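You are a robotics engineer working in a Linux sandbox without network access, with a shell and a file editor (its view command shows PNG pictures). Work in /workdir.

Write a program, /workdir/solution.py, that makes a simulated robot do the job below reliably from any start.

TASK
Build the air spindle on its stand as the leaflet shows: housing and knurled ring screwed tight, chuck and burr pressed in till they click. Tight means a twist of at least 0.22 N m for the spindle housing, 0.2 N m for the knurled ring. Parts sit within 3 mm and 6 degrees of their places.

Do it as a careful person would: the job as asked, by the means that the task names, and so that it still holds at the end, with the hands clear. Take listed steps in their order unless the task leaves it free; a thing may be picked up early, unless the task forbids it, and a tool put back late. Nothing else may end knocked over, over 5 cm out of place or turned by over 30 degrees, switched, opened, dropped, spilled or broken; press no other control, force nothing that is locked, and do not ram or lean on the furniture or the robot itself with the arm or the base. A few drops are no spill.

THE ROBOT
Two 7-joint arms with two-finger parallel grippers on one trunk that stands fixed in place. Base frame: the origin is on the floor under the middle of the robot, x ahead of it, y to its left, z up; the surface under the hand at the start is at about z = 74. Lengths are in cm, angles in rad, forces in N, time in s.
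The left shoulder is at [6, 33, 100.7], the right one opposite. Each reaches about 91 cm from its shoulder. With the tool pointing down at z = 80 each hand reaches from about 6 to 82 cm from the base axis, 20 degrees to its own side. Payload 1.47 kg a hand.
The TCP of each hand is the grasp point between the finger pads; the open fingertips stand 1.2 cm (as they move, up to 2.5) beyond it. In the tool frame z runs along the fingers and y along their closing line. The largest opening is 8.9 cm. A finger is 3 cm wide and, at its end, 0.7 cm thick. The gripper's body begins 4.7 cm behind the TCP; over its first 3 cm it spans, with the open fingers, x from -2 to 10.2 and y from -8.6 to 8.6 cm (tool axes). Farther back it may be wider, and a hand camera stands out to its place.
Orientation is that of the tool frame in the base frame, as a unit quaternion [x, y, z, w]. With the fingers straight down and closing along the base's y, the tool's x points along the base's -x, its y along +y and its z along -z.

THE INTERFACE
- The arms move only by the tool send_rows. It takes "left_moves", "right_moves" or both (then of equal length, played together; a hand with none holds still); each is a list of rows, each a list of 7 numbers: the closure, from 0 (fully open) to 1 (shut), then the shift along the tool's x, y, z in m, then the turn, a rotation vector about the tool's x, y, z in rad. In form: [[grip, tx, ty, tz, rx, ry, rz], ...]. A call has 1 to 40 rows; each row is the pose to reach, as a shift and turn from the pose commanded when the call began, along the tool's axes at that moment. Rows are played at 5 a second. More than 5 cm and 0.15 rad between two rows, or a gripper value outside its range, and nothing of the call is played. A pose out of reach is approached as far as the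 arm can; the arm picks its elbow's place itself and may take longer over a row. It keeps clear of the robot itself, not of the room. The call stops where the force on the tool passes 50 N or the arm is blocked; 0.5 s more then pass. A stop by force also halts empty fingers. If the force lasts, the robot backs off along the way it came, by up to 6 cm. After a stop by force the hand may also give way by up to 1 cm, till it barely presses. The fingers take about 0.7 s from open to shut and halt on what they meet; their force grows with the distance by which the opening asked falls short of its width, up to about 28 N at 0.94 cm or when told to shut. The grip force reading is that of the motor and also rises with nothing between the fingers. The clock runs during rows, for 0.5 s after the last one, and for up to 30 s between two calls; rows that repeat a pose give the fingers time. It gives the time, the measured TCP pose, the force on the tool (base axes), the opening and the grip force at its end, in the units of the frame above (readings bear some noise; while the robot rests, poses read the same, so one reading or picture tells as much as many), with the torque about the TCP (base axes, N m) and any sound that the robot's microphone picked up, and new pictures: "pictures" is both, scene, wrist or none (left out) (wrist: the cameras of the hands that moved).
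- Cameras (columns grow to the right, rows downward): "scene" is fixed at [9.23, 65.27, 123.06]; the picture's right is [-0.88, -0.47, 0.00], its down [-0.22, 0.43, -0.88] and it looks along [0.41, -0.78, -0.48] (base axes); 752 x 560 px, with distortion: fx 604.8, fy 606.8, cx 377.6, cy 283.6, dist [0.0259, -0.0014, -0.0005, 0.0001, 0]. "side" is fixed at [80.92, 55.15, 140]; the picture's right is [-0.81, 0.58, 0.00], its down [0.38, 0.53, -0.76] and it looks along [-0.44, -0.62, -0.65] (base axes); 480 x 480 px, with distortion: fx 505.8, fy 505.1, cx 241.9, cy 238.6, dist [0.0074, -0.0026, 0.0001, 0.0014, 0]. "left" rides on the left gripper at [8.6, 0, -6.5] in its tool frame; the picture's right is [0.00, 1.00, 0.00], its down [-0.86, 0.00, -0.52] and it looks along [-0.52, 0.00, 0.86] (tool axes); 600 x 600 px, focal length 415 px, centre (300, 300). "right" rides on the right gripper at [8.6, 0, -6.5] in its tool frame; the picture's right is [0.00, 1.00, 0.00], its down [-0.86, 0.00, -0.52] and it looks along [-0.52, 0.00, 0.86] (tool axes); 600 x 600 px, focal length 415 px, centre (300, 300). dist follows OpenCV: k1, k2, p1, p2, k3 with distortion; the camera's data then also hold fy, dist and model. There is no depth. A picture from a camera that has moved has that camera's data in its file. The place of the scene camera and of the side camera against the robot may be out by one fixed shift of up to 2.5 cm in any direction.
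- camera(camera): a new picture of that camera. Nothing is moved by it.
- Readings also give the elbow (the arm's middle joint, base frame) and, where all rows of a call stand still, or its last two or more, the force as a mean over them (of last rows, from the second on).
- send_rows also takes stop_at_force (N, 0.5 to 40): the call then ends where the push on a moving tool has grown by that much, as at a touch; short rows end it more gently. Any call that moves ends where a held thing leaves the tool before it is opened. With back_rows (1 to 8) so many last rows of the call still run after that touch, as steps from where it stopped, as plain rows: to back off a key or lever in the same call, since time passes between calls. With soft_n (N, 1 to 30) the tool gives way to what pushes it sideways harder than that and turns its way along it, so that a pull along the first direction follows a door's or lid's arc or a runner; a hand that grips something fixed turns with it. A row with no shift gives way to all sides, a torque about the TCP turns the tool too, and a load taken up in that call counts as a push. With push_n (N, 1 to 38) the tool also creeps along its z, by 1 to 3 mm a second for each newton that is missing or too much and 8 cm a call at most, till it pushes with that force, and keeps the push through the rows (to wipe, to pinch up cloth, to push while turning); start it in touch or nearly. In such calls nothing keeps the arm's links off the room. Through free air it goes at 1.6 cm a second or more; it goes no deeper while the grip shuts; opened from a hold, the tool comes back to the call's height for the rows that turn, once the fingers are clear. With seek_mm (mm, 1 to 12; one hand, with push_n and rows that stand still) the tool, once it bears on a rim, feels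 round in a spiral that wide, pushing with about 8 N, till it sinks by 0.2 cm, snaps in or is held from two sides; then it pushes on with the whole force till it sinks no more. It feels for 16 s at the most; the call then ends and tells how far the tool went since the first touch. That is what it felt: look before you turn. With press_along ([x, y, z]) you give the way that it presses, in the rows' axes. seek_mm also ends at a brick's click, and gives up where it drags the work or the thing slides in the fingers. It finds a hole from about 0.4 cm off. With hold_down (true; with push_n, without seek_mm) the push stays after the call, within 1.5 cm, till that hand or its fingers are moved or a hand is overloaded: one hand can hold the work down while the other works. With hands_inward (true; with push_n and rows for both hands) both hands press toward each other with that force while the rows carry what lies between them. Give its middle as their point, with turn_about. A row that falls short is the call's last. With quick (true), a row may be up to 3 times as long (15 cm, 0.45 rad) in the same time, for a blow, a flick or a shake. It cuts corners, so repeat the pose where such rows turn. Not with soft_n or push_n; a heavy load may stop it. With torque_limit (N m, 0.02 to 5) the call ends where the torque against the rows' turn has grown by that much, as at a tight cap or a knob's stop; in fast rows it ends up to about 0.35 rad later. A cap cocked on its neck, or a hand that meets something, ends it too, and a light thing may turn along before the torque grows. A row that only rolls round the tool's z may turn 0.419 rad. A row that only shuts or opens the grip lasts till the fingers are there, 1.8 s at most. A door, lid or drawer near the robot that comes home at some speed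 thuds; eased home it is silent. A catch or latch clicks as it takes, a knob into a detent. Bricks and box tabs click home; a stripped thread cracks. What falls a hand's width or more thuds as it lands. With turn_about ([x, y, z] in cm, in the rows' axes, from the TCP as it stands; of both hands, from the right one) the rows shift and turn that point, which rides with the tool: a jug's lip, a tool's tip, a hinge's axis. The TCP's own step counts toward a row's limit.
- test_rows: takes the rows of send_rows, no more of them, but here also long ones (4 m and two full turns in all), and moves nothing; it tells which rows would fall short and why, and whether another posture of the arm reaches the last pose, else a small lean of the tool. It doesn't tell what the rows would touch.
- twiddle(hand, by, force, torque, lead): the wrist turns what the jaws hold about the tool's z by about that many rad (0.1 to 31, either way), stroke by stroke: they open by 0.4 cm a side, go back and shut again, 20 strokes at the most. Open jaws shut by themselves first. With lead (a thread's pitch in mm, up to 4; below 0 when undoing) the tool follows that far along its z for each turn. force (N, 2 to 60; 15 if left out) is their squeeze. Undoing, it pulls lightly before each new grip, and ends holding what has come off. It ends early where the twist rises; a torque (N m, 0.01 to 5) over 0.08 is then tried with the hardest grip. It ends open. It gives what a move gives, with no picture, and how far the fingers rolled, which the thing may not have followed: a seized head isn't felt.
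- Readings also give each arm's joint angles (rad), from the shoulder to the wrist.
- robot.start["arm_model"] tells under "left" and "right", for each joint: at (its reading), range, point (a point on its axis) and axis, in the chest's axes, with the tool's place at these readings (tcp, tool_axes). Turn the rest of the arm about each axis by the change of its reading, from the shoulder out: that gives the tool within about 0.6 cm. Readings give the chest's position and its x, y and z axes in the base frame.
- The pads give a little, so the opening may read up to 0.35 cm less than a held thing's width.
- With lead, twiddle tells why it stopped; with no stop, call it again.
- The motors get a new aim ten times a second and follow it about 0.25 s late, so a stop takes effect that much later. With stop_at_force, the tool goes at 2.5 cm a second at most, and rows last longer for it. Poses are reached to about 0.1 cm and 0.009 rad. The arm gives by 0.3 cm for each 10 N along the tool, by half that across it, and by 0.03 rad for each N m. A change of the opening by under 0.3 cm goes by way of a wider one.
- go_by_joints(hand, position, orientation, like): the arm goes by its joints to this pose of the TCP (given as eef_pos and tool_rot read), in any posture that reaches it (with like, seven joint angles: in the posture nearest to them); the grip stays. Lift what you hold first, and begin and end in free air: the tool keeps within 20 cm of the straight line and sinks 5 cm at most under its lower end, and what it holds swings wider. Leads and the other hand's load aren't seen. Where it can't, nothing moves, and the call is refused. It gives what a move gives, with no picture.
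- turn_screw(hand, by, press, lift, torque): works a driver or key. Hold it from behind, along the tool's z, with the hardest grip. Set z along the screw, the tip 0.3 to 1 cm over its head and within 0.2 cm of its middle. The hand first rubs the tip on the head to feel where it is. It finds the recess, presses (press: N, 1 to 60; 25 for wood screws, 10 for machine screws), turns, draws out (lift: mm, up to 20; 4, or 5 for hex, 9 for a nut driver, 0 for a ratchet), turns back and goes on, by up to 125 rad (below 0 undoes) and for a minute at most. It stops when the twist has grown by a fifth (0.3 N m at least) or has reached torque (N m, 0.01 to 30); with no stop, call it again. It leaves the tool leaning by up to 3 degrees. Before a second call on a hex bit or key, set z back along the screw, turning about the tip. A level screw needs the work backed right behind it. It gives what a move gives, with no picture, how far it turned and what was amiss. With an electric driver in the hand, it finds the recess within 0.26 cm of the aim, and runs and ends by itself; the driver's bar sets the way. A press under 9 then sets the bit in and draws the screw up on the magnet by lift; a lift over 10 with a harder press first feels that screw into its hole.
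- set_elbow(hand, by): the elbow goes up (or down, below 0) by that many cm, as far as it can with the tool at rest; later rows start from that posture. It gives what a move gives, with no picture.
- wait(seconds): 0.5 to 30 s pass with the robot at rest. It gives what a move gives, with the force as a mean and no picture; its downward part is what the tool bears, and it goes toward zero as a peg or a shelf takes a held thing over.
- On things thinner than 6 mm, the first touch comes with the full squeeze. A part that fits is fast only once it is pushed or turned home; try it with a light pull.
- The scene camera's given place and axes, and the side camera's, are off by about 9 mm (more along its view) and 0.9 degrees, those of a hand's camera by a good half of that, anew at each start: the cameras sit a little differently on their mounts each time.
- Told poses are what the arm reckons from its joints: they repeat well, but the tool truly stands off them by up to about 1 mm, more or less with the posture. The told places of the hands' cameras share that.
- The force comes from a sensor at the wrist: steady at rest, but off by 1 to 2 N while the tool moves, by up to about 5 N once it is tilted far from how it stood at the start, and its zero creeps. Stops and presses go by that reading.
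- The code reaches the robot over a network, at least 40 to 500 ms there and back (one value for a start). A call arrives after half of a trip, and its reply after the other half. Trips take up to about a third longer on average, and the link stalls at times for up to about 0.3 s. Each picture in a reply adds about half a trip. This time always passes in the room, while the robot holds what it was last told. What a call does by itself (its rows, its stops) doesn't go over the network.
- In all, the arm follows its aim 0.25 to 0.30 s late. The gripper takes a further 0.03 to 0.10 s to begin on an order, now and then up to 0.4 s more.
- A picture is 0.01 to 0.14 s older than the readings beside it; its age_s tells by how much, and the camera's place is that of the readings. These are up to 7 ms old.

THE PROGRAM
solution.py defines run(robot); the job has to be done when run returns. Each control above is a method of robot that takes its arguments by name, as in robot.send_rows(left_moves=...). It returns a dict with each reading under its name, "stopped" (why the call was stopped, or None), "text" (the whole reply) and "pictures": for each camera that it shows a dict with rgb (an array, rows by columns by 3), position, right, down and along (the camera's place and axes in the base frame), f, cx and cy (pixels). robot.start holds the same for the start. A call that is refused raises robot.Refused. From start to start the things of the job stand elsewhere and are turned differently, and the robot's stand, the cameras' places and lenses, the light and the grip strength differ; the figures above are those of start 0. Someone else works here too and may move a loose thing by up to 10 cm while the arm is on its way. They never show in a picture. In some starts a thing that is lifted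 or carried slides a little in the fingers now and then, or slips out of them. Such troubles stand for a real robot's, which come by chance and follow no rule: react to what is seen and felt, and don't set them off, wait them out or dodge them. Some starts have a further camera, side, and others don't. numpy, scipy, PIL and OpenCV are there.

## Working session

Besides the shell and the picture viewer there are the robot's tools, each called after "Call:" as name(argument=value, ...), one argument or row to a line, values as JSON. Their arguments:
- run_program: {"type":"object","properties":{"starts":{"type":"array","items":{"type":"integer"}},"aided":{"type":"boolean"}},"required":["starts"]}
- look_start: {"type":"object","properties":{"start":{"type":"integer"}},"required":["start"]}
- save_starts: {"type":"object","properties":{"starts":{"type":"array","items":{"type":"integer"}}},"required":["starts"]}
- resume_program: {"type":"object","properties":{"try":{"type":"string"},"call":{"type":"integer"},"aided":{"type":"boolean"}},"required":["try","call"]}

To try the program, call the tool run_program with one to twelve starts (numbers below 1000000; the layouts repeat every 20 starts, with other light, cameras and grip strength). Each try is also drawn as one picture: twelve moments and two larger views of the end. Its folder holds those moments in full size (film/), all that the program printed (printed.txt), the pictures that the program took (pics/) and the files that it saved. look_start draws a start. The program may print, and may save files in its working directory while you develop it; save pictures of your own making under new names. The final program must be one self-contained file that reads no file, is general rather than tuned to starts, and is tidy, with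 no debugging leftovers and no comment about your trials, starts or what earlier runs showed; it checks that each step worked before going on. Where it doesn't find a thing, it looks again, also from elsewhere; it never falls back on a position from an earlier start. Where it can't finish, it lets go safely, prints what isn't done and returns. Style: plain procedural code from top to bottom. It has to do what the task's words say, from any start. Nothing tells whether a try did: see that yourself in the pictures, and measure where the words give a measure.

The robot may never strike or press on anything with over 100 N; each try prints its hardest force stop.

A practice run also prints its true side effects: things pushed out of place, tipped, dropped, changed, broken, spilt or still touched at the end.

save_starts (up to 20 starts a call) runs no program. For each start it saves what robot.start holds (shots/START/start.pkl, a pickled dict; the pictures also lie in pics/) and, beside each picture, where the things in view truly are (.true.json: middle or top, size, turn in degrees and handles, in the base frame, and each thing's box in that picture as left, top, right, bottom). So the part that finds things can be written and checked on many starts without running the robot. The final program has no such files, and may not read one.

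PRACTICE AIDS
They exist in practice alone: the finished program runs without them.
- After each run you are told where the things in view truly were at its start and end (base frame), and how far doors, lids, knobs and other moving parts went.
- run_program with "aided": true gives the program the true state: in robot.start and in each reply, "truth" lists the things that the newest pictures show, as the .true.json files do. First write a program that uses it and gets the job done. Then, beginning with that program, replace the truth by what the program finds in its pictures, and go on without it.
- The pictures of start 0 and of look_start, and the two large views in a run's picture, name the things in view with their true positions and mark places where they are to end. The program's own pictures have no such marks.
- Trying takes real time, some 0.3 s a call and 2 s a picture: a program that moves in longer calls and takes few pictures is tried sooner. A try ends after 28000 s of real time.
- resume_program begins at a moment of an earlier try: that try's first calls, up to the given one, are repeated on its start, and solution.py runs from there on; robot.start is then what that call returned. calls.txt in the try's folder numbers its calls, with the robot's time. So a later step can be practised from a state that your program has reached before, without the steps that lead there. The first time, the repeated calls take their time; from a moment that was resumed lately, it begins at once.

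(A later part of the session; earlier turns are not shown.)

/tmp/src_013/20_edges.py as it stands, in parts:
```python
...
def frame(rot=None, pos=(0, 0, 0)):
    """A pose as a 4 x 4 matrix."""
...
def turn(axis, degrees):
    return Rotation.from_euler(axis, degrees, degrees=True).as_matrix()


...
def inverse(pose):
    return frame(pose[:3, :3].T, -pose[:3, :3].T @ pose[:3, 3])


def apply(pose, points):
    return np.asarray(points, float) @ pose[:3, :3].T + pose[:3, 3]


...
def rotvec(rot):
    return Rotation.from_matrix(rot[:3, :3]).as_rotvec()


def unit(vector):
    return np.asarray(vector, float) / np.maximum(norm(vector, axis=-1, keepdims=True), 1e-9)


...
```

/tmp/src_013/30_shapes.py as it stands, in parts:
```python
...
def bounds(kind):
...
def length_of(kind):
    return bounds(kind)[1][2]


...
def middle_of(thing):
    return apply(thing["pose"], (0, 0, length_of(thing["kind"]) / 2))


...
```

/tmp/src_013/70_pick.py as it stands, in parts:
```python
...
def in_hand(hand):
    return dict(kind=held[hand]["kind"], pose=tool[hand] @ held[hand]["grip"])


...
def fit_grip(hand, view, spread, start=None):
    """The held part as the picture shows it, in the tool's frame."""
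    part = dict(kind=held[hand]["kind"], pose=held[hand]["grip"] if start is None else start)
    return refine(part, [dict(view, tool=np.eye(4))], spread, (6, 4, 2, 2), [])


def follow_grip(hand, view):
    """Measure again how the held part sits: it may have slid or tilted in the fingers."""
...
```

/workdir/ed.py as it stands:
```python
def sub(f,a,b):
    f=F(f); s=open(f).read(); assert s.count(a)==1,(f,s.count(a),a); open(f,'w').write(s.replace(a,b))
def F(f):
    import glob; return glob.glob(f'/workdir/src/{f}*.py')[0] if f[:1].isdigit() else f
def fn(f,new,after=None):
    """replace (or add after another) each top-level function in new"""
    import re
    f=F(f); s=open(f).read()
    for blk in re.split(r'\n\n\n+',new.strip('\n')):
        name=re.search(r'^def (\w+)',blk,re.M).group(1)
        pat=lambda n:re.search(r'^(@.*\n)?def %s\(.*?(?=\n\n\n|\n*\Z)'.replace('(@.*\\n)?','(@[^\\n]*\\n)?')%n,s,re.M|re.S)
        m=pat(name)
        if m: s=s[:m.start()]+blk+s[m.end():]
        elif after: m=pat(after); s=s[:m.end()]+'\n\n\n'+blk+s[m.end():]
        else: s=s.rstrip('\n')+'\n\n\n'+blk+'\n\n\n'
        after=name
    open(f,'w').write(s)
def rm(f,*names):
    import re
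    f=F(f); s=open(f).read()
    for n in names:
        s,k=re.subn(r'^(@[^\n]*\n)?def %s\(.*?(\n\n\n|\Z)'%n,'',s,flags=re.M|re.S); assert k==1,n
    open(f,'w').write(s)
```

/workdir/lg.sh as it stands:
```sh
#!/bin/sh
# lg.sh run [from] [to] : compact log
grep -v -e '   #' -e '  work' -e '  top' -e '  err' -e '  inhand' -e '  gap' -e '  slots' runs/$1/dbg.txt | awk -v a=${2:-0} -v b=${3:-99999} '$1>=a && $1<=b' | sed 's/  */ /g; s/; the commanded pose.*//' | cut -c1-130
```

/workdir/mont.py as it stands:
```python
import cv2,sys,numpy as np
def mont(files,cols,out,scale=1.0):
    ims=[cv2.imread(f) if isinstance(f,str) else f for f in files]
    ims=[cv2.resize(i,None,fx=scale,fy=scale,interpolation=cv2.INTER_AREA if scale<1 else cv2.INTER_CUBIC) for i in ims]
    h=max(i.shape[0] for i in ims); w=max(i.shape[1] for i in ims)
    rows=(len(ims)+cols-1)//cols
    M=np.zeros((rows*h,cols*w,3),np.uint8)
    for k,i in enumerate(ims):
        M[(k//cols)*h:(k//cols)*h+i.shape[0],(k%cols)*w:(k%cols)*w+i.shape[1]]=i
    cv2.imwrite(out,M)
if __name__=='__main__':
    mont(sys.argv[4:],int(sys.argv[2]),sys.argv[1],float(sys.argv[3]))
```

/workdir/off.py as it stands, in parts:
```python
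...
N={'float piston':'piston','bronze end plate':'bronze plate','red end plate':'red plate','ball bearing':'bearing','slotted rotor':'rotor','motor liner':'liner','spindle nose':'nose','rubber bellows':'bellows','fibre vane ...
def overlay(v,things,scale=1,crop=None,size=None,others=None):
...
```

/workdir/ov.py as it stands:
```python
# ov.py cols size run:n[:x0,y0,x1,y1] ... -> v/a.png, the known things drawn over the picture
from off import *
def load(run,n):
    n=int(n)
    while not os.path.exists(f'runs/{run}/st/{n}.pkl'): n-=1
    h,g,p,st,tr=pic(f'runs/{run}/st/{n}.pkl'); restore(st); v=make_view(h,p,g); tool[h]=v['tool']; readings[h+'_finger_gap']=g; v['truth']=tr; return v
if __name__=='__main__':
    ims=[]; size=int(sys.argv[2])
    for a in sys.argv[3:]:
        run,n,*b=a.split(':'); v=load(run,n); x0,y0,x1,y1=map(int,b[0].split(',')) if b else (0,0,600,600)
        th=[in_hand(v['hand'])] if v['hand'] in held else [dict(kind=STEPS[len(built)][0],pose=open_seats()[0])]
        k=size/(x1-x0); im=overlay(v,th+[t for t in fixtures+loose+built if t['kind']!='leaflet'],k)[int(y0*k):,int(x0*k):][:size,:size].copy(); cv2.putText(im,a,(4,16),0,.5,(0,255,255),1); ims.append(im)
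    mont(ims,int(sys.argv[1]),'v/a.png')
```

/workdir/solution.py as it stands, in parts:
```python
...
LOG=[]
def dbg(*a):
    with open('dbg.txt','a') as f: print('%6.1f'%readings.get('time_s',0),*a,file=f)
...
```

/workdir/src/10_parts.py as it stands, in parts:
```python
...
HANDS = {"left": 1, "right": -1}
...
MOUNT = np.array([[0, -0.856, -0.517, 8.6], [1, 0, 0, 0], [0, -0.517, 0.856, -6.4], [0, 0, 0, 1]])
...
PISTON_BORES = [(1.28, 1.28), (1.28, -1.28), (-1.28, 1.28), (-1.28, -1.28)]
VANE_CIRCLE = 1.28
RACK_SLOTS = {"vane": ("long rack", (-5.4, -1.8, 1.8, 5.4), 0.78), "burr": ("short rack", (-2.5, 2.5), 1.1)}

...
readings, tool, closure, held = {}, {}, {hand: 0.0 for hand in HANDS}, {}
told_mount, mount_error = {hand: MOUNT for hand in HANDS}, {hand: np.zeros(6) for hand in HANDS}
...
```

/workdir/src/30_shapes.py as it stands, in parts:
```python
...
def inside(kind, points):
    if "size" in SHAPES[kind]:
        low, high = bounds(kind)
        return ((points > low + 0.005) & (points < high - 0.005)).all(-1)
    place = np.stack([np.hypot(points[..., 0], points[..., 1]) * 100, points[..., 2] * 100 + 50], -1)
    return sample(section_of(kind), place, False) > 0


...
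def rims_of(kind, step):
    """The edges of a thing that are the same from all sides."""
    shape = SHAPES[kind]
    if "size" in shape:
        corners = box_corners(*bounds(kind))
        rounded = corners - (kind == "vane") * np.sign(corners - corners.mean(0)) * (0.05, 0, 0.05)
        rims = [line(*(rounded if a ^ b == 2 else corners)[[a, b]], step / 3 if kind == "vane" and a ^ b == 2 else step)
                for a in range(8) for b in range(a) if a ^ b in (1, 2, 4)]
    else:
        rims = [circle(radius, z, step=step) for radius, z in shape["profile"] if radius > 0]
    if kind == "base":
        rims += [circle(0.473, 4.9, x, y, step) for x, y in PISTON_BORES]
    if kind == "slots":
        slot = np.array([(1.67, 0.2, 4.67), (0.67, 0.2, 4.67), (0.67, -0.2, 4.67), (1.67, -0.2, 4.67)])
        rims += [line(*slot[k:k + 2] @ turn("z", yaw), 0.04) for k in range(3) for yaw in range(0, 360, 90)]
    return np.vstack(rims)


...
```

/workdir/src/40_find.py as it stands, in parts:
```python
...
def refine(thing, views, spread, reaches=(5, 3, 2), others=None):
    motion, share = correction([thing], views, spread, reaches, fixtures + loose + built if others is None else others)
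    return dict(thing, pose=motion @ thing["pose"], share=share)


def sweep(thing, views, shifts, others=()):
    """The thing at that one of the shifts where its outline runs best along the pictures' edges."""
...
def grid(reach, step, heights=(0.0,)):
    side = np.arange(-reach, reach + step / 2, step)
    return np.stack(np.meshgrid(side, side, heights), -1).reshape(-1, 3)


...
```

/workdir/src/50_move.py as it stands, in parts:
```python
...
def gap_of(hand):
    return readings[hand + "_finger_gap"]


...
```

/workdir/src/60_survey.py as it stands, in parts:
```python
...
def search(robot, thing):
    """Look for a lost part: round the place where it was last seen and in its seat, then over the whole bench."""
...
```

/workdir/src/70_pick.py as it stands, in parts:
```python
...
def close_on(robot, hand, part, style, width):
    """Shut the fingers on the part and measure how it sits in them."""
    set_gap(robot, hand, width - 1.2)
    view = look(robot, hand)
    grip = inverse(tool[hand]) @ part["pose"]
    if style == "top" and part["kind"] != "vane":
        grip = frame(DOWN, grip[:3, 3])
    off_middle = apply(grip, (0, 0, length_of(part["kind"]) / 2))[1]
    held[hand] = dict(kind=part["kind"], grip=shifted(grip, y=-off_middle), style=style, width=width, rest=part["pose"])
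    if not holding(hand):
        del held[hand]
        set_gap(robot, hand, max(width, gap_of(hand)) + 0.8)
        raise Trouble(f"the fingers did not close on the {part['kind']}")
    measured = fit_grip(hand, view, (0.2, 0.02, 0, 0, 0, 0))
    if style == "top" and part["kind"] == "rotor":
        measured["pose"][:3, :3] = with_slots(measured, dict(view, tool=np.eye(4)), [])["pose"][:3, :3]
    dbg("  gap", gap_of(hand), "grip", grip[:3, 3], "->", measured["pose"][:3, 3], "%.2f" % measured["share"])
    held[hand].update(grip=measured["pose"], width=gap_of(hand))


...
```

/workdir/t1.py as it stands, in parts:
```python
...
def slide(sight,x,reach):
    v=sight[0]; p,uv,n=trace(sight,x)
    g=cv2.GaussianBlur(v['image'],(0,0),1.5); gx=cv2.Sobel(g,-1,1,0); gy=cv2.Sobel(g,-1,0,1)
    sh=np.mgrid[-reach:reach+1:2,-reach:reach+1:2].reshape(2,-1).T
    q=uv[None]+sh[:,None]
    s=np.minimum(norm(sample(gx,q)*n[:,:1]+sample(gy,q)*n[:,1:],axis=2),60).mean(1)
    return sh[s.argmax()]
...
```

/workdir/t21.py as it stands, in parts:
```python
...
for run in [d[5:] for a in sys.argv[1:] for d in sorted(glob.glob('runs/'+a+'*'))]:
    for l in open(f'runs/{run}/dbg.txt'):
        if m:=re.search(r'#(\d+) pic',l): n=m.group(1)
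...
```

```bash
cd /workdir && cat > t23.py <<'E'
# t23.py glob : in-hand fits that are poor or moved much
import glob,re,collections,sys,numpy as np
S=collections.defaultdict(list)
for d in sorted(glob.glob('runs/'+sys.argv[1]+'_*')):
    try: L=open(d+'/dbg.txt').read().split('\n')
    except: continue
    kind=None; test=False
    for i,l in enumerate(L):
      try:
        w=l.split()
        if len(w)<2: continue
        if w[1]=='PLAN': kind=' '.join(w[2:w.index('cost')-2]); style=w[w.index('cost')-1]; test=False
        if w[1]=='PASS': style='passed'
        if w[1]=='NOTE': test=True
        if w[1]=='gap': s0=float(w[-1])
        if w[1]=='inhand' and 'moved' in l:
            a=float(w[-3][:-1]); b=float(w[-1]); S[kind].append((s0,a,b))
            if max(a,b)<0.7*s0 or max(a,b)<.3: print(d[5:],w[0],kind,style,'test' if test else '',s0,a,b)
        if w[1]=='SLID?':
            v=[float(x) for x in re.search(r'\[(.*)\]',l).group(1).split()]; t=float(w[w.index('deg')-1])
            if np.hypot(v[0],v[2])>.35 or abs(t)>4: print('   ',d[5:],w[0],kind,style,'test' if test else '',v,t,w[-1])
      except ValueError: pass
for k,v in S.items(): v=np.array(v); print(k,len(v),np.percentile(v[:,1:].max(1),[0,10,50]).round(2),end='; ')
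E
python3 t23.py '01[23]' | tail -70
```

```text
    013_start11 341.1 vane top  [-0.81, -0.01, 0.75] -11.9 0.85>1.00
    013_start11 383.0 vane top  [-0.16, 0.0, -1.06] -15.4 0.55>0.93
013_start11 712.2 housing passed  0.58 0.27 0.38
    013_start11 978.2 ring top  [0.29, 0.01, -0.21] 0.3 0.63>0.77
    013_start11 1123.8 chuck top  [-0.1, -0.0, 0.26] 8.4 0.56>0.67
    013_start13 393.1 vane passed  [-0.72, 0.02, 0.65] 0.3 0.88>1.00
013_start13 899.3 housing top test 0.49 0.13 0.21
    013_start13 1194.7 bellows top  [0.1, -0.01, -0.55] -24.2 0.20>0.32
    013_start13 1222.8 bellows top  [0.02, -0.0, 0.47] 25.2 0.30>0.43
    013_start16 131.1 piston top  [-0.43, -0.0, 0.54] 0.9 0.71>0.84
013_start16 426.8 liner pinch  0.23 0.15 0.24
    013_start16 609.1 vane foot  [-0.83, -0.0, 0.9] -4.0 0.57>0.80
    013_start16 626.5 vane passed  [-0.56, 0.01, -0.91] -15.9 0.33>0.57
    013_start16 690.0 vane passed  [0.6, 0.01, 0.93] 4.3 0.81>0.91
    013_start29 200.3 piston passed  [-0.4, 0.01, 0.43] -0.8 0.56>0.82
013_start29 517.4 housing top test 0.39 0.12 0.15
    013_start43 256.7 piston passed  [-0.43, 0.0, 0.41] -2.9 0.58>0.86
    013_start43 330.4 piston passed  [-0.32, 0.0, 0.28] -3.0 0.71>0.85
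piston 59 [0.68 0.84 0.98]; bronze plate 10 [0.59 0.59 0.66]; bearing 14 [0.82 0.84 0.88]; rotor 7 [0.44 0.56 0.73]; liner 8 [0.24 0.44 0.62]; vane 31 [0.47 0.8  1.  ]; red plate 5 [0.63 0.64 0.67]; housing 9 [0.15 0.2  0.53]; nose 7 [0.76 0.77 0.8 ]; bellows 4 [0.32 0.34 0.38]; ring 20 [0.48 0.67 0.72]; chuck 3 [0.67 0.67 0.69]; burr 1 [0.75 0.75 0.75]; 
```

```bash
cd /workdir && cat > t24.py <<'E'
# t24.py glob : true in-hand offsets at the follow_grip pictures -> v/inhand.pkl
from off import *
import re
out=[]
for d in sorted(glob.glob('runs/'+sys.argv[1]+'_*')):
    if not os.path.exists(d+'/dbg.txt'): continue
    L=open(d+'/dbg.txt').read().split('\n'); test=False
    for a,b in zip(L,L[1:]):
        if ' PLAN ' in a: test=False
        if 'NOTE' in a: test=True
        if a.endswith('pic') and 'inhand' in b:
            n=int(re.search(r'#(\d+)',a).group(1)); h,g,p,s,tr=pickle.load(open(f'{d}/st/{n}.pkl','rb'))
            T=frame(Rotation.from_matrix(np.array([p['right'],p['down'],p['along']]).T).as_matrix(),p['position'])@inverse(s.get('told_mount',{h:MOUNT})[h])
            ld=s['held'][h]; mid=apply(ld['grip'],(0,0,length_of(ld['kind'])/2))
            th=tr if isinstance(tr,list) else tr.get(h,tr) if tr else []
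            c=[apply(inverse(T),t['middle'])-mid for t in th if N.get(t['name'])==ld['kind']]
            e=min(c,key=norm) if c else None
            if e is not None and norm(e)>6: e=None
            out.append((d[5:],n,ld['kind'],e,test))
            if e is not None and norm(e)>.22: print(d[5:],n,a.split()[0],ld['kind'],ld['style'],e,'test'*test)
print(len(out),sum(o[3] is not None for o in out)); pickle.dump(out,open('v/inhand.pkl','wb'))
E
python3 t24.py '01[23]'
```

```text
Traceback (most recent call last):
  File "/workdir/t24.py", line 16, in <module>
    c=[apply(inverse(T),t['middle'])-mid for t in th if N.get(t['name'])==ld['kind']]
                        ~^^^^^^^^^^
KeyError: 'middle'
```

```bash
cd /workdir && python3 - <<'E'
import pickle
h,g,p,s,tr=pickle.load(open('runs/013_start43/st/19.pkl','rb')); print(str(tr)[:500])
E
```

```text
[{'name': 'float piston', 'centre': [73.8, 7.2, 75.0], 'size': [0.9, 0.9, 2.0], 'yaw': -63.0, 'tilt': 0, 'foot_top_z': [74.0, 76.0]}, {'name': 'fibre vane', 'centre': [43.5, -20.6, 76.7], 'size': [1.0, 0.3, 3.8], 'yaw': 0.0, 'tilt': 0, 'foot_top_z': [74.8, 78.5]}, {'name': 'float piston', 'centre': [49.2, -3.7, 74.4], 'size': [0.9, 0.9, 2.0], 'yaw': -116.0, 'tilt': 90, 'foot_top_z': [73.8, 75.1]}, {'name': 'fibre vane', 'centre': [43.5, -24.2, 76.7], 'size': [1.0, 0.3, 3.8], 'yaw': 0.0, 'tilt': 
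```

```bash
cd /workdir && sed -i "s/t\['middle'\]/t['centre']/" t24.py && python3 t24.py '01[23]'
```

```text
012_start2 38 81.4 piston top [ 0.16  0.01 -0.15] 
012_start2 187 334.2 vane top [-0.29  0.01  0.  ] 
012_start2 215 397.1 bearing top [-0.26 -0.06  0.06] 
012_start2 256 568.2 nose foot [-0.19 -0.05  0.11] 
012_start4 178 324.8 liner top [ 0.09 -0.02  0.34] 
012_start4 182 349.9 liner top [0.02 0.03 0.37] 
013_start11 152 341.1 vane top [-0.23 -0.08  0.  ] 
013_start11 157 383.0 vane top [ 0.21 -0.02 -0.8 ] 
013_start13 68 138.3 piston top [ 0.24  0.09 -0.12] 
013_start13 83 162.2 bronze plate top [0.25 0.13 0.  ] 
013_start13 202 393.1 vane top [-0.22 -0.12 -0.01] 
013_start13 393 1222.8 bellows top [-0.52  0.04  0.38] 
013_start16 209 426.8 liner pinch [-0.02 -0.    0.42] 
013_start16 313 626.5 vane top [-0.06  0.06  0.72] 
013_start16 317 648.4 vane top [ 0.06 -0.03  1.4 ] 
013_start16 321 669.1 vane top [0.06 0.01 1.38] 
013_start16 325 690.0 vane top [ 0.07 -0.    1.27] 
013_start29 105 222.2 piston top [ 0.42 -0.07 -0.64] 
230 190
```

```bash
cd /workdir && cat > t25.py <<'E'
import sys; A=sys.argv[1:]; sys.argv=['x']
from ov import *
ims=[]
for a in A:
    run,n=a.split(':'); v=load(run,n); h=v['hand']; old=held[h]['grip'].copy()
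    same=fit_grip(h,v,(0.2,0.02,0,0,0,0)); print(a,old[:3,3]); follow_grip(h,v)
    t0=dict(kind=held[h]['kind'],pose=tool[h]@same['pose']); ims.append(overlay(v,[t0,in_hand(h)],crop=14,size=380,others=[]))
mont(ims,3,'v/a.png')
E
grep -B1 -e '256.7   inh' -e '330.4   inh' runs/013_start43/dbg.txt | grep pic; rm -f v/a.png; python3 t25.py 013_start43:$(grep -B1 '256.7   inh' runs/013_start43/dbg.txt | grep -o '#[0-9]*' | tr -d '#') 013_start11:152 013_start13:202 013_start16:313 013_start13:393 013_start29:259
```

```text
 256.7    #117 pic
 330.4    #155 pic
013_start43:117 [-0.01  0.    3.62]
  inhand [0.01 0.   0.  ] 0.58, moved 0.86
  SLID? piston [-0.43  0.    0.41] -2.9 deg 0.58>0.86
013_start11:152 [1.07 0.02 4.91]
  inhand [-0.06 -0.02  0.  ] 0.85, moved 1.00
  SLID? vane [-0.81 -0.01  0.75] -11.9 deg 0.85>1.00
013_start13:202 [ 1.01 -0.    4.96]
  inhand [-0.08 -0.    0.  ] 0.88, moved 1.00
  SLID? vane [-0.72  0.02  0.65] 0.3 deg 0.88>1.00
013_start16:313 [ 1.03 -0.01  4.98]
  inhand [0.02 0.   0.  ] 0.33, moved 0.57
  SLID? vane [-0.56  0.01 -0.91] -15.9 deg 0.33>0.57
013_start13:393 [ 0.05 -0.    2.18]
  inhand [-0.03 -0.    0.  ] 0.30, moved 0.43
  SLID? bellows [ 0.02 -0.    0.47] 25.2 deg 0.30>0.43
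013_start29:259 [0.02 0.   7.61]
  inhand [-0.04 -0.   -0.  ] 0.12, moved 0.15
```

View /workdir/v/a.png

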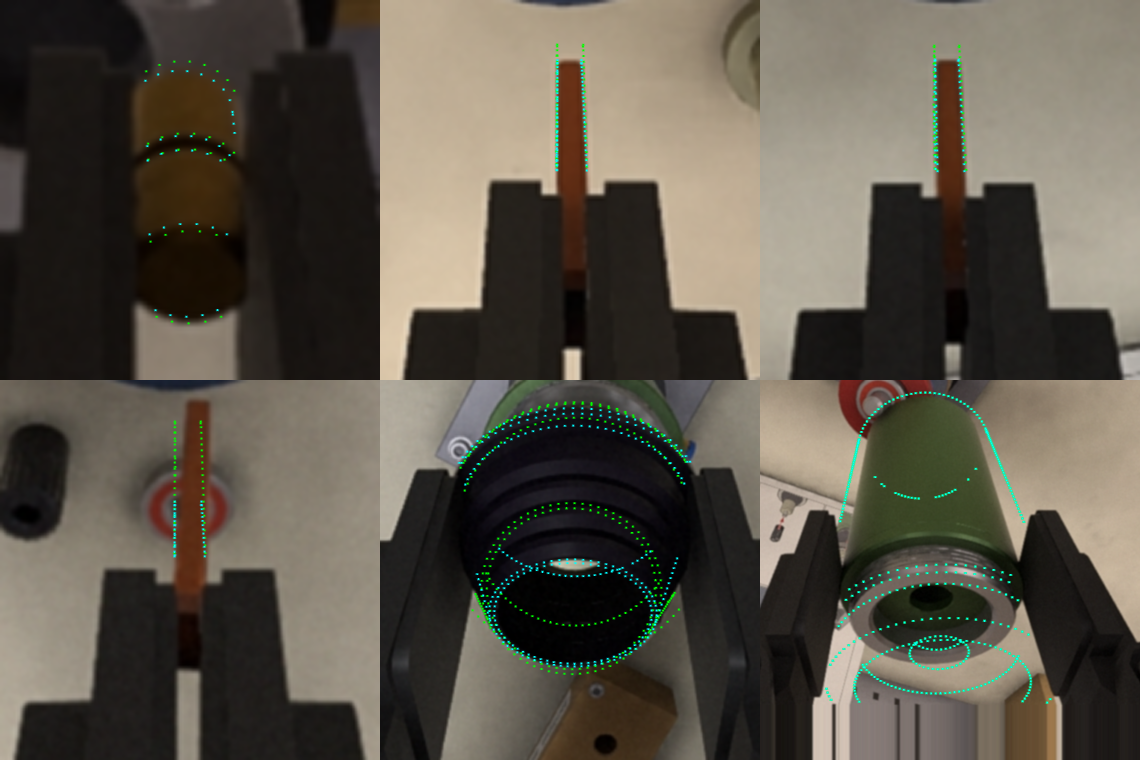

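```bash
cd /workdir && python3 - <<'E'
from ed import *
sub('30','''        low, high = bounds(kind)
        return ((points > low + 0.005) & (points < high - 0.005)).all(-1)''','''        low, high = bounds(kind)
        margin = ROUNDING * (kind == "vane") + 0.005
        return ((points > low + margin) & (points < high - margin)).all(-1)''')
sub('30','np.sign(corners - corners.mean(0)) * (0.05, 0, 0.05)','np.sign(corners - corners.mean(0)) * ROUNDING')
sub('10','VANE_CIRCLE = 1.28\n','VANE_CIRCLE, ROUNDING = 1.28, np.array([0.05, 0, 0.05])\n')
fn('70','''
def slid_grips(hand, view, tilts, shifts, spread):
    """The likeliest ways in which the held part sits, of those with these tilts and shifts between the fingers."""
    load = held[hand]
    middle = frame(pos=apply(load["grip"], (0, 0, length_of(load["kind"]) / 2)))
    tilted = [dict(kind=load["kind"], pose=middle @ frame(turn("y", tilt)) @ inverse(middle) @ load["grip"]) for tilt in tilts]
    swept = sorted((sweep(part, [dict(view, tool=np.eye(4))], shifts) for part in tilted), key=lambda part: -part["score"])
    return [fit_grip(hand, view, spread, part["pose"]) for part in swept[:3]]


def follow_grip(hand, view):
    """Measure again how the held part sits: it may have slid or tilted in the fingers."""
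    def credit(part):
        # A shift along the line of sight hardly shows, so it needs strong evidence.
        depth = abs((middle_of(part) - middle) @ unit(middle - MOUNT[:3, 3]))
        return part["share"] - 0.1 - min(0.4 * depth, 0.5 * part["share"])

    load = held[hand]
    middle, free = middle_of(dict(load, pose=load["grip"])), (0.15, 0.02, 0.15, 0, 0.05, 0)
    level, = slid_grips(hand, view, [0], np.outer(np.arange(-0.5, 0.51, 0.03), (1, 0, 0)), (0.2, 0.02, 0, 0, 0, 0))
    level = max(level, fit_grip(hand, view, (0.2, 0.02, 0, 0, 0, 0)), key=lambda part: part["share"] - 0.02 * (part is level))
    others = [fit_grip(hand, view, free)]
    for tilts, reach in (([0], 0.9), (range(-24, 25, 4), 0.3), (range(-24, 25, 4), 0.9), (range(-45, 46, 5), 3.6)):
        if reach < 1 or max(part["share"] for part in others) < 0.7 * load["share"]:
            others += slid_grips(hand, view, tilts, grid(reach, max(0.06, reach / 24))[:, [0, 2, 1]], free)
    moved = max(others, key=credit)
    dbg("  inhand", level["pose"][:3, 3] - load["grip"][:3, 3], "%.2f, moved %.2f" % (level["share"], moved["share"]))
    if credit(moved) > level["share"]: dbg("  SLID?", load["kind"], middle_of(moved) - middle, "%.1f deg" % np.degrees(rotvec(moved["pose"] @ inverse(load["grip"])))[1], "%.2f>%.2f" % (level["share"], moved["share"]))
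    load["grip"] = (moved if credit(moved) > level["share"] else level)["pose"]
''',after='fit_grip')
sub('70','held[hand].update(grip=measured["pose"], width=gap_of(hand))','held[hand].update(grip=measured["pose"], share=measured["share"], width=gap_of(hand))')
E
cat > t26.py <<'E'
import sys; A=sys.argv[1:]; sys.argv=['x']
from ov import *
import off,re
off.dbg=lambda *a:LOG.append(' '.join(map(str,a)))
E={}
for run,n,kind,e,test in pickle.load(open('v/inhand.pkl','rb')):
    if A and kind not in A: continue
    if kind=='ring' and run.endswith('41') and n>130: continue
    for h in HANDS: told_mount[h]=MOUNT
    v=load(run,n); h=v['hand']; LOG=[]
    txt=open(f'runs/{run}/dbg.txt').read().split('#%d pic'%n)[0]; held[h].setdefault('share',float(re.findall(r'  gap .* ([\d.]+)\n',txt)[-1]))
    m=lambda: middle_of(dict(held[h],pose=held[h]['grip'])); m0=m(); t0=time.time(); follow_grip(h,v); d=m()-m0
    if e is not None: E.setdefault(kind,[]).append(d-e)
    if len(LOG)>1 or norm(d)>.15 or (e is not None and norm(d-e)>.22): print(run,n,kind,'true',e,'est',d,LOG[0].split(']')[1],LOG[1].split(']')[1] if len(LOG)>1 else '','%.1fs'%(time.time()-t0))
for k,v in E.items(): print(k,len(v),np.median(v,0),np.median(np.abs(v),0))
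E
python3 t26.py
```

```text
012_start2 38 piston true [ 0.16  0.01 -0.15] est [-0.03 -0.    0.02]  0.82, moved 1.00  -1.1 deg 0.82>1.00 0.2s
012_start2 53 piston true [ 0.12 -0.01 -0.12] est [-0.02 -0.    0.01]  0.88, moved 1.00  -1.3 deg 0.88>1.00 0.2s
012_start2 120 rotor true [-0.03 -0.01 -0.12] est [ 0.19 -0.   -0.1 ]  0.58, moved 0.84  -0.3 deg 0.58>0.84 0.3s
012_start2 215 bearing true [-0.26 -0.06  0.06] est [0. 0. 0.]  0.92, moved 0.90  0.2s
012_start2 256 nose true [-0.19 -0.05  0.11] est [0.01 0.02 0.  ]  0.67, moved 0.77  0.2s
012_start2 292 ring true None est [ 0.1  0.  -0.1]  0.58, moved 0.74  0.3 deg 0.58>0.74 0.2s
012_start4 178 liner true [ 0.09 -0.02  0.34] est [ 0.03 -0.    0.31]  0.38, moved 0.63  -1.4 deg 0.38>0.63 0.3s
012_start4 182 liner true [0.02 0.03 0.37] est [0.   0.01 0.3 ]  0.37, moved 0.59  -0.0 deg 0.37>0.59 0.2s
012_start4 310 housing true None est [0.09 0.   0.27]  0.32, moved 0.53  -3.6 deg 0.32>0.53 0.3s
012_start4 320 housing true None est [-0.09 -0.   -0.13]  0.36, moved 0.67  -2.1 deg 0.36>0.67 0.4s
012_start4 376 ring true None est [-0.03  0.01  0.01]  0.50, moved 0.62  -0.7 deg 0.50>0.62 0.3s
012_start4 390 chuck true None est [-0.05  0.    0.06]  0.55, moved 0.73  -0.8 deg 0.55>0.73 0.2s
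013_start11 152 vane true [-0.23 -0.08  0.  ] est [-0.24 -0.02 -0.  ]  0.97, moved 0.98  0.2s
013_start11 157 vane true [ 0.21 -0.02 -0.8 ] est [-0.22  0.01 -0.14]  0.60, moved 0.86  -11.7 deg 0.60>0.86 0.2s
013_start11 280 housing true None est [ 0.03  0.   -0.03]  0.53, moved 0.69  0.2 deg 0.53>0.69 0.3s
013_start11 290 housing true None est [-0.02 -0.01 -0.02]  0.48, moved 0.62  -0.5 deg 0.48>0.62 0.3s
013_start11 296 housing true None est [-0.    0.01  0.  ]  0.27, moved 0.43  4.8 deg 0.27>0.43 0.9s
013_start11 330 nose true [0.12 0.   0.03] est [ 0.04 -0.01 -0.01]  0.70, moved 0.88  -0.6 deg 0.70>0.88 0.3s
013_start13 68 piston true [ 0.24  0.09 -0.12] est [-0. -0. -0.]  1.00, moved 1.00  0.2s
013_start13 83 bronze plate true [0.25 0.13 0.  ] est [-0.   -0.01 -0.  ]  0.50, moved 0.67  0.2s
013_start13 124 liner true [ 0.06  0.04 -0.04] est [ 0.06  0.   -0.09]  0.43, moved 0.69  -0.3 deg 0.43>0.69 0.2s
013_start13 202 vane true [-0.22 -0.12 -0.01] est [-0.25  0.    0.  ]  0.98, moved 0.86  0.1s
013_start13 374 nose true [-0.03 -0.09 -0.17] est [ 0.03  0.   -0.06]  0.64, moved 0.86  0.6 deg 0.64>0.86 0.2s
013_start13 393 bellows true [-0.52  0.04  0.38] est [-0.03 -0.   -0.  ]  0.30, moved 0.36  0.2s
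013_start14 133 bronze plate true [-0.   -0.01  0.15] est [-0.1  0.   0.1]  0.64, moved 0.87  0.6 deg 0.64>0.87 0.3s
013_start16 53 piston true [-0.11 -0.02 -0.03] est [-0.04 -0.    0.03]  0.71, moved 1.00  -1.1 deg 0.71>1.00 0.3s
013_start16 169 rotor true [ 0.03 -0.02 -0.17] est [ 0.1   0.01 -0.2 ]  0.43, moved 0.75  3.4 deg 0.43>0.75 0.2s
013_start16 209 liner true [-0.02 -0.    0.42] est [0.38 0.   0.  ]  0.22, moved 0.24  0.2s
013_start16 303 vane true [-0.13  0.01  0.03] est [-0.03  0.   -0.  ]  0.60, moved 0.96  0.9 deg 0.60>0.96 0.2s
013_start16 313 vane true [-0.06  0.06  0.72] est [-0.31  0.01 -0.13]  0.32, moved 0.48  -19.6 deg 0.32>0.48 0.2s
013_start16 317 vane true [ 0.06 -0.03  1.4 ] est [ 0.45 -0.01 -0.  ]  0.82, moved 0.76  0.1s
013_start16 321 vane true [0.06 0.01 1.38] est [-0.01 -0.   -0.  ]  0.74, moved 0.81  0.1s
013_start16 325 vane true [ 0.07 -0.    1.27] est [0.48 0.01 0.  ]  0.73, moved 0.69  0.2s
013_start16 459 nose true [-0.04  0.04 -0.08] est [-0.01 -0.01 -0.  ]  0.61, moved 0.79  1.0 deg 0.61>0.79 0.3s
013_start16 488 ring true None est [ 0.22 -0.   -0.2 ]  0.49, moved 0.79  1.0 deg 0.49>0.79 0.3s
013_start17 93 piston true [-0.03  0.04 -0.04] est [-0.03 -0.    0.  ]  0.77, moved 0.97  -1.1 deg 0.77>0.97 0.2s
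013_start17 230 red plate true [-0.03  0.   -0.01] est [ 0.1   0.   -0.08]  0.52, moved 0.67  -0.1 deg 0.52>0.67 0.2s
013_start17 287 nose true [ 0.01 -0.04 -0.11] est [-0.    0.    0.01]  0.68, moved 0.78  0.7 deg 0.68>0.78 0.3s
013_start29 76 piston true [ 0.    0.02 -0.02] est [-0.03  0.    0.02]  0.79, moved 0.91  -0.8 deg 0.79>0.91 0.2s
013_start29 91 piston true [ 0.04 -0.05 -0.02] est [-0.02  0.01  0.04]  0.76, moved 0.96  2.1 deg 0.76>0.96 0.2s
013_start29 101 piston true [ 0.03 -0.06 -0.16] est [-0.02  0.    0.  ]  0.56, moved 0.79  -1.4 deg 0.56>0.79 0.2s
013_start29 105 piston true [ 0.42 -0.07 -0.64] est [-0.04  0.   -0.  ]  0.68, moved 0.67  0.2s
013_start29 120 bronze plate true [-0.16 -0.09  0.01] est [-0.02  0.    0.01]  0.46, moved 0.63  0.8 deg 0.46>0.63 0.3s
013_start43 50 piston true [-0.06  0.03  0.  ] est [-0.03  0.    0.01]  0.81, moved 1.00  -1.1 deg 0.81>1.00 0.2s
013_start43 107 piston true [ 0.07 -0.01  0.13] est [-0.03 -0.    0.07]  0.78, moved 1.00  2.1 deg 0.78>1.00 0.2s
013_start43 117 piston true [ 0.03  0.   -0.1 ] est [-0.27  0.    0.28]  0.58, moved 0.97  -3.2 deg 0.58>0.97 0.2s
013_start43 132 piston true [-0.03  0.06  0.02] est [-0.02 -0.    0.03]  0.67, moved 0.90  2.0 deg 0.67>0.90 0.2s
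013_start43 145 piston true [-0.01  0.01  0.1 ] est [-0.03 -0.    0.07]  0.77, moved 1.00  2.2 deg 0.77>1.00 0.2s
013_start43 155 piston true [ 0.02 -0.02 -0.07] est [-0.02  0.    0.02]  0.71, moved 0.87  -1.5 deg 0.71>0.87 0.2s
013_start6 127 piston true [-0.01  0.01  0.  ] est [-0.01 -0.    0.03]  0.88, moved 1.00  1.8 deg 0.88>1.00 0.2s
piston 77 [-0.04 -0.01  0.06] [0.05 0.03 0.06]
bronze plate 12 [-0.04 -0.01 -0.01] [0.09 0.03 0.02]
bearing 18 [-0.04 -0.   -0.  ] [0.06 0.04 0.02]
rotor 10 [ 0.02 -0.   -0.01] [0.05 0.02 0.03]
liner 11 [-0.    0.03 -0.02] [0.05 0.04 0.03]
vane 39 [ 0.03 -0.01 -0.  ] [0.06 0.04 0.02]
red plate 7 [0.1  0.01 0.02] [0.1  0.03 0.05]
nose 10 [ 0.03 -0.01  0.05] [0.04 0.04 0.07]
bellows 6 [ 0.05 -0.01  0.  ] [0.06 0.04 0.04]
```

```bash
cd /workdir && python3 - <<'E'
from ed import *
fn('70','''
def follow_grip(hand, view):
    """Measure again how the held part sits: it may have slid or tilted in the fingers."""
    def ends(part):
        return apply(part["pose"], [(0, 0, 0), (0, 0, length_of(load["kind"]))]) - MOUNT[:3, 3]

    def differs(part):
        # A change along the line of sight alone is more likely the fit's error than a slide.
        return norm(np.cross(ends(part), unit(ends(level))), axis=1).max() > 0.1

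    def credit(part):
        return part["share"] - differs(part) * (0.07 + min(0.1, 0.1 * norm(middle_of(part) - middle_of(level))))

    load, free = held[hand], (0.15, 0.02, 0.15, 0, 0.05, 0)
    still = fit_grip(hand, view, (0.2, 0.02, 0, 0, 0, 0))
    level, = slid_grips(hand, view, [0], np.outer(np.arange(-0.5, 0.51, 0.03), (1, 0, 0)), (0.2, 0.02, 0, 0, 0, 0))
    level = level if level["share"] > still["share"] + 0.03 else still
    fits = [level, fit_grip(hand, view, free)]
    for tilts, reach in (([0], 0.9), (range(-24, 25, 4), 0.3), (range(-24, 25, 4), 0.9), (range(-45, 46, 5), 3.6)):
        if reach < 1 or max(part["share"] for part in fits) < 0.7 * load["share"]:
            fits += slid_grips(hand, view, tilts, grid(reach, max(0.06, reach / 24))[:, [0, 2, 1]], free)
    best = max(fits, key=credit)
    dbg("  inhand", level["pose"][:3, 3] - load["grip"][:3, 3], "%.2f, moved %.2f" % (level["share"], best["share"]))
    if differs(best): dbg("  SLID?", load["kind"], middle_of(best) - middle_of(still), "%.1f deg" % np.degrees(rotvec(best["pose"] @ inverse(load["grip"])))[1], "%.2f>%.2f" % (level["share"], best["share"]))
    load["grip"] = (best if differs(best) else level)["pose"]
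''')
E
python3 t26.py; ./lg.sh 013_start13 1175 1260
```

```text
012_start2 38 piston true [ 0.16  0.01 -0.15] est [ 0. -0.  0.]  0.82, moved 1.00  0.1s
012_start2 215 bearing true [-0.26 -0.06  0.06] est [0. 0. 0.]  0.92, moved 0.93  0.2s
012_start2 256 nose true [-0.19 -0.05  0.11] est [0.01 0.02 0.  ]  0.67, moved 0.77  0.2s
012_start4 178 liner true [ 0.09 -0.02  0.34] est [ 0.03 -0.    0.31]  0.38, moved 0.63  -1.4 deg 0.38>0.63 0.2s
012_start4 182 liner true [0.02 0.03 0.37] est [0.   0.01 0.3 ]  0.37, moved 0.59  -0.0 deg 0.37>0.59 0.2s
012_start4 310 housing true None est [0.09 0.   0.27]  0.32, moved 0.53  -3.6 deg 0.32>0.53 0.2s
012_start4 320 housing true None est [-0.24 -0.    0.  ]  0.36, moved 0.67  0.2s
013_start11 152 vane true [-0.23 -0.08  0.  ] est [-0.24 -0.02 -0.  ]  0.97, moved 0.97  0.1s
013_start11 157 vane true [ 0.21 -0.02 -0.8 ] est [-0.22  0.01 -0.14]  0.60, moved 0.86  -11.7 deg 0.60>0.86 0.1s
013_start11 296 housing true None est [-0.    0.01  0.  ]  0.27, moved 0.43  4.8 deg 0.27>0.43 0.8s
013_start13 68 piston true [ 0.24  0.09 -0.12] est [-0. -0. -0.]  1.00, moved 1.00  0.2s
013_start13 83 bronze plate true [0.25 0.13 0.  ] est [-0.   -0.01 -0.  ]  0.50, moved 0.67  0.2s
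013_start13 202 vane true [-0.22 -0.12 -0.01] est [-0.25  0.    0.  ]  0.98, moved 0.98  0.1s
013_start13 302 housing true None est [-3.16 -0.02  2.73]  0.13, moved 0.35  -13.2 deg 0.13>0.35 0.9s
013_start13 393 bellows true [-0.52  0.04  0.38] est [-0.03 -0.   -0.  ]  0.30, moved 0.36  0.3s
013_start16 209 liner true [-0.02 -0.    0.42] est [0.38 0.   0.  ]  0.22, moved 0.24  0.2s
013_start16 313 vane true [-0.06  0.06  0.72] est [-0.21  0.01  0.07]  0.32, moved 0.51  -23.5 deg 0.32>0.51 0.2s
013_start16 317 vane true [ 0.06 -0.03  1.4 ] est [ 0.45 -0.01 -0.  ]  0.82, moved 0.82  0.1s
013_start16 321 vane true [0.06 0.01 1.38] est [-0.01 -0.   -0.  ]  0.74, moved 0.74  0.2s
013_start16 325 vane true [ 0.07 -0.    1.27] est [0.48 0.01 0.  ]  0.73, moved 0.73  0.3s
013_start29 105 piston true [ 0.42 -0.07 -0.64] est [-0.04  0.   -0.  ]  0.68, moved 0.68  0.1s
013_start29 259 housing true None est [-1.78 -0.    2.77]  0.12, moved 0.40  0.4 deg 0.12>0.40 0.8s
piston 77 [-0.02 -0.01  0.06] [0.05 0.03 0.06]
bronze plate 12 [-0.03 -0.01 -0.01] [0.07 0.03 0.02]
bearing 18 [-0.04 -0.   -0.  ] [0.06 0.04 0.02]
rotor 10 [ 0.01 -0.    0.01] [0.03 0.02 0.05]
liner 11 [-0.    0.03  0.01] [0.06 0.05 0.03]
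vane 39 [ 0.03 -0.01 -0.  ] [0.06 0.04 0.02]
red plate 7 [0.08 0.01 0.02] [0.08 0.03 0.04]
nose 10 [ 0.03 -0.01  0.05] [0.05 0.04 0.08]
bellows 6 [ 0.05 -0.01  0.  ] [0.06 0.04 0.04]
1181.8 PICK bellows right seen [ 55.85 -33.92 74.01] [0.01 0.11 0. ] up 1.00 score 0.37 share 0.39
1194.7 SLID? bellows [ 0.1 -0.01 -0.55] -24.2 deg 0.20>0.32
1199.0 TOUCH bellows 5.77 [0.01 0.02]
1204.3 SEEK bellows 4.78 [-0.14 0.2 ]
1221.7 SEEK bellows 4.76 [-0.18 0.3 ]
1222.8 SLID? bellows [ 0.02 -0. 0.47] 25.2 deg 0.30>0.43
1226.1 TOUCH bellows 3.30 [ 0.03 -0.03]
1245.3 SEEK bellows 0.09 [0.15 0.03]
1249.0 SEEN bellows ['0.00/0.47', '0.44/0.42']
1249.0 PLAN ring right top cost 0.4 [ 37.4 -33.38 74.68] roll 256 stretch 23.8 gap 7.3
1255.7 PICK ring right seen [ 37.43 -33.3 73.99] [0.03 0.08 0. ] up 1.00 score 0.43 share 0.60
1259.3 NOTE test drop row 28
```

```bash
cd /workdir && python3 - <<'E'
from ed import *
sub('70','''    def ends(part):
        return apply(part["pose"], [''','''    def ends(pose):
        return apply(pose, [''')
sub('70','np.cross(ends(part), unit(ends(level)))','np.cross(ends(part["pose"]), unit(ends(load["grip"])))')
sub('70','part["share"] - differs(part) * (0.07 + min(0.1, 0.1 * norm(middle_of(part) - middle_of(level))))','part["share"] - (part is not level) * (0.08 + min(0.1, 0.15 * norm(middle_of(part) - middle_of(still))))')
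E
grep -B1 'PICK bellows' runs/01[23]*/dbg.txt | grep -v '^--' | sed 's/runs.//; s/.dbg.txt//; s/  */ /g' | cut -c1-140; sed -n 41,60p off.py
```

```text
012_start2- 593.9 #274 pic
012_start2: 593.9 PICK bellows right seen [ 50.65 -15.74 74.02] [0.03 0.07 0. ] up 1.00 score 0.45 share 0.45
012_start4- 740.5 #357 pic
012_start4: 740.5 PICK bellows right seen [ 51.48 -45.57 74. ] [ 0.01 -0. -0. ] up 1.00 score 0.42 share 0.42
013_start11- 934.1 #360 pic
013_start11: 934.1 PICK bellows right seen [ 58.63 -43.89 74.01] [0.06 0.04 0. ] up 1.00 score 0.45 share 0.45
013_start13-1181.8 #383 pic
013_start13:1181.8 PICK bellows right seen [ 55.85 -33.92 74.01] [0.01 0.11 0. ] up 1.00 score 0.37 share 0.39
013_start16-1152.6 #468 pic
013_start16:1152.6 PICK bellows right seen [ 53.29 -25.87 74.01] [ 0.14 -0.1 0. ] up 1.00 score 0.38 share 0.43
013_start17- 739.6 #295 pic
013_start17: 739.6 PICK bellows right seen [ 26.26 -19.81 74. ] [ 0.11 -0.05 0. ] up 1.00 score 0.39 share 0.40
013_start17-2384.8 #518 pic
013_start17:2384.8 PICK bellows left seen [59.49 66.62 76.28] [-0.66 -0.54 -0. ] up -0.44 score 0.05 share 0.08
                a=P0[:-1];d=P0[1:]-a; s=np.clip(((rz[:,None]-a)*d).sum(2)/np.maximum((d*d).sum(1),1e-9),0,1); k=norm(a+s[...,None]*d-rz[:,None],axis=2).argmin(1); s=s[np.arange(len(k)),k][:,None]
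                j=np.zeros((len(pts),n+6*len(cases))); rad=unit(loc*(1,1,0))
                for i in range(n):
                    q=dP[i][k]*(1-s)+dP[i][k+1]*s; j[:,i]=((project(v,apply(t['pose'],loc+1e-4*(rad*q[:,:1]+q[:,1:]*(0,0,1))))-uv)*nr).sum(1)/1e-4
                m=middle_of(t)
                for i,e in enumerate(np.eye(6)): j[:,n+6*ci+i]=((project(v,apply(nudge(1e-4*e),pts[:,:3]-m)+m)-uv)*nr).sum(1)/1e-4
                o,st=edges_across(v,uv,nr,reach); J.append(j);O.append(o);S.append(st/v['edge_floor'])
        J,O,S=map(np.concatenate,(J,O,S)); tr=np.where(S>1,S/(S+3),0); ch=np.zeros(J.shape[1]); r=np.arange(len(J)); sp=np.r_[[psp]*n,np.tile(np.maximum(spread,1e-5),len(cases))]
        for w in np.geomspace(reach*.8,max(.25*reach,.6),5):
            W=tr/(1+((O-(J@ch)[:,None])/w)**2)**2; c=W.argmax(1); ww=W[r,c]/(2*w)**2; H=J.T@(ww[:,None]*J)+np.diag(sp**-2); ch=np.linalg.solve(H,J.T@(ww*O[r,c]))
        p+=ch[:n]
        for ci,t in enumerate(things):
            pv=frame(pos=middle_of(t)); t['pose']=pv@nudge(ch[n+6*ci:n+6*ci+6])@inverse(pv)@t['pose']
    SHAPES[kind]['profile']=prof(p); uncache()
    print(kind,p.round(3).tolist(),'sd',np.sqrt(np.diag(np.linalg.inv(H)))[:n].round(3).tolist())
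    return things
def st(f):
    restore(pickle.load(open(f,'rb')))
    for h,s in HANDS.items(): tool[h]=frame(pointing(90*s),(32,52*s,98)); readings[h+'_joint angles']=[0]*7; readings[h+'_finger_gap']=5
```

```bash
cd /workdir && cat > t27.py <<'E'
import sys; A=sys.argv[1:]; sys.argv=['x']
from ov import *
ims=[]
for a in A[1:]:
    run,n=a.split(':'); v=load(run,n); h=v['hand']
    t=in_hand(h) if h in held and held[h]['kind']=='bellows' else [x for x in loose+built if x['kind']=='bellows'][0]
    t=refine(sweep(t,[v],grid(.5,.05)),[v],(.3,.3,0,0,0,0),others=[]); print(a,t['share'])
    w=dict(v,image=255*(np.clip(v['image'],0,255)/110)**.8)
    if A[0]=='0': w['free']=0*w['free']
    ims.append(overlay(w,[t],crop=-8,size=400,others=[]))
mont(ims,3,'v/a.png')
E
rm -f v/a.png; python3 t27.py 0 012_start2:274 012_start4:357 013_start11:360 013_start11:363 013_start16:471 013_start13:386
```

```text
012_start2:274 0.45219638242894056
012_start4:357 0.3984375
013_start11:360 0.4270833333333333
013_start11:363 0.4271186440677966
013_start16:471 0.4931972789115646
013_start13:386 0.3047945205479452
```

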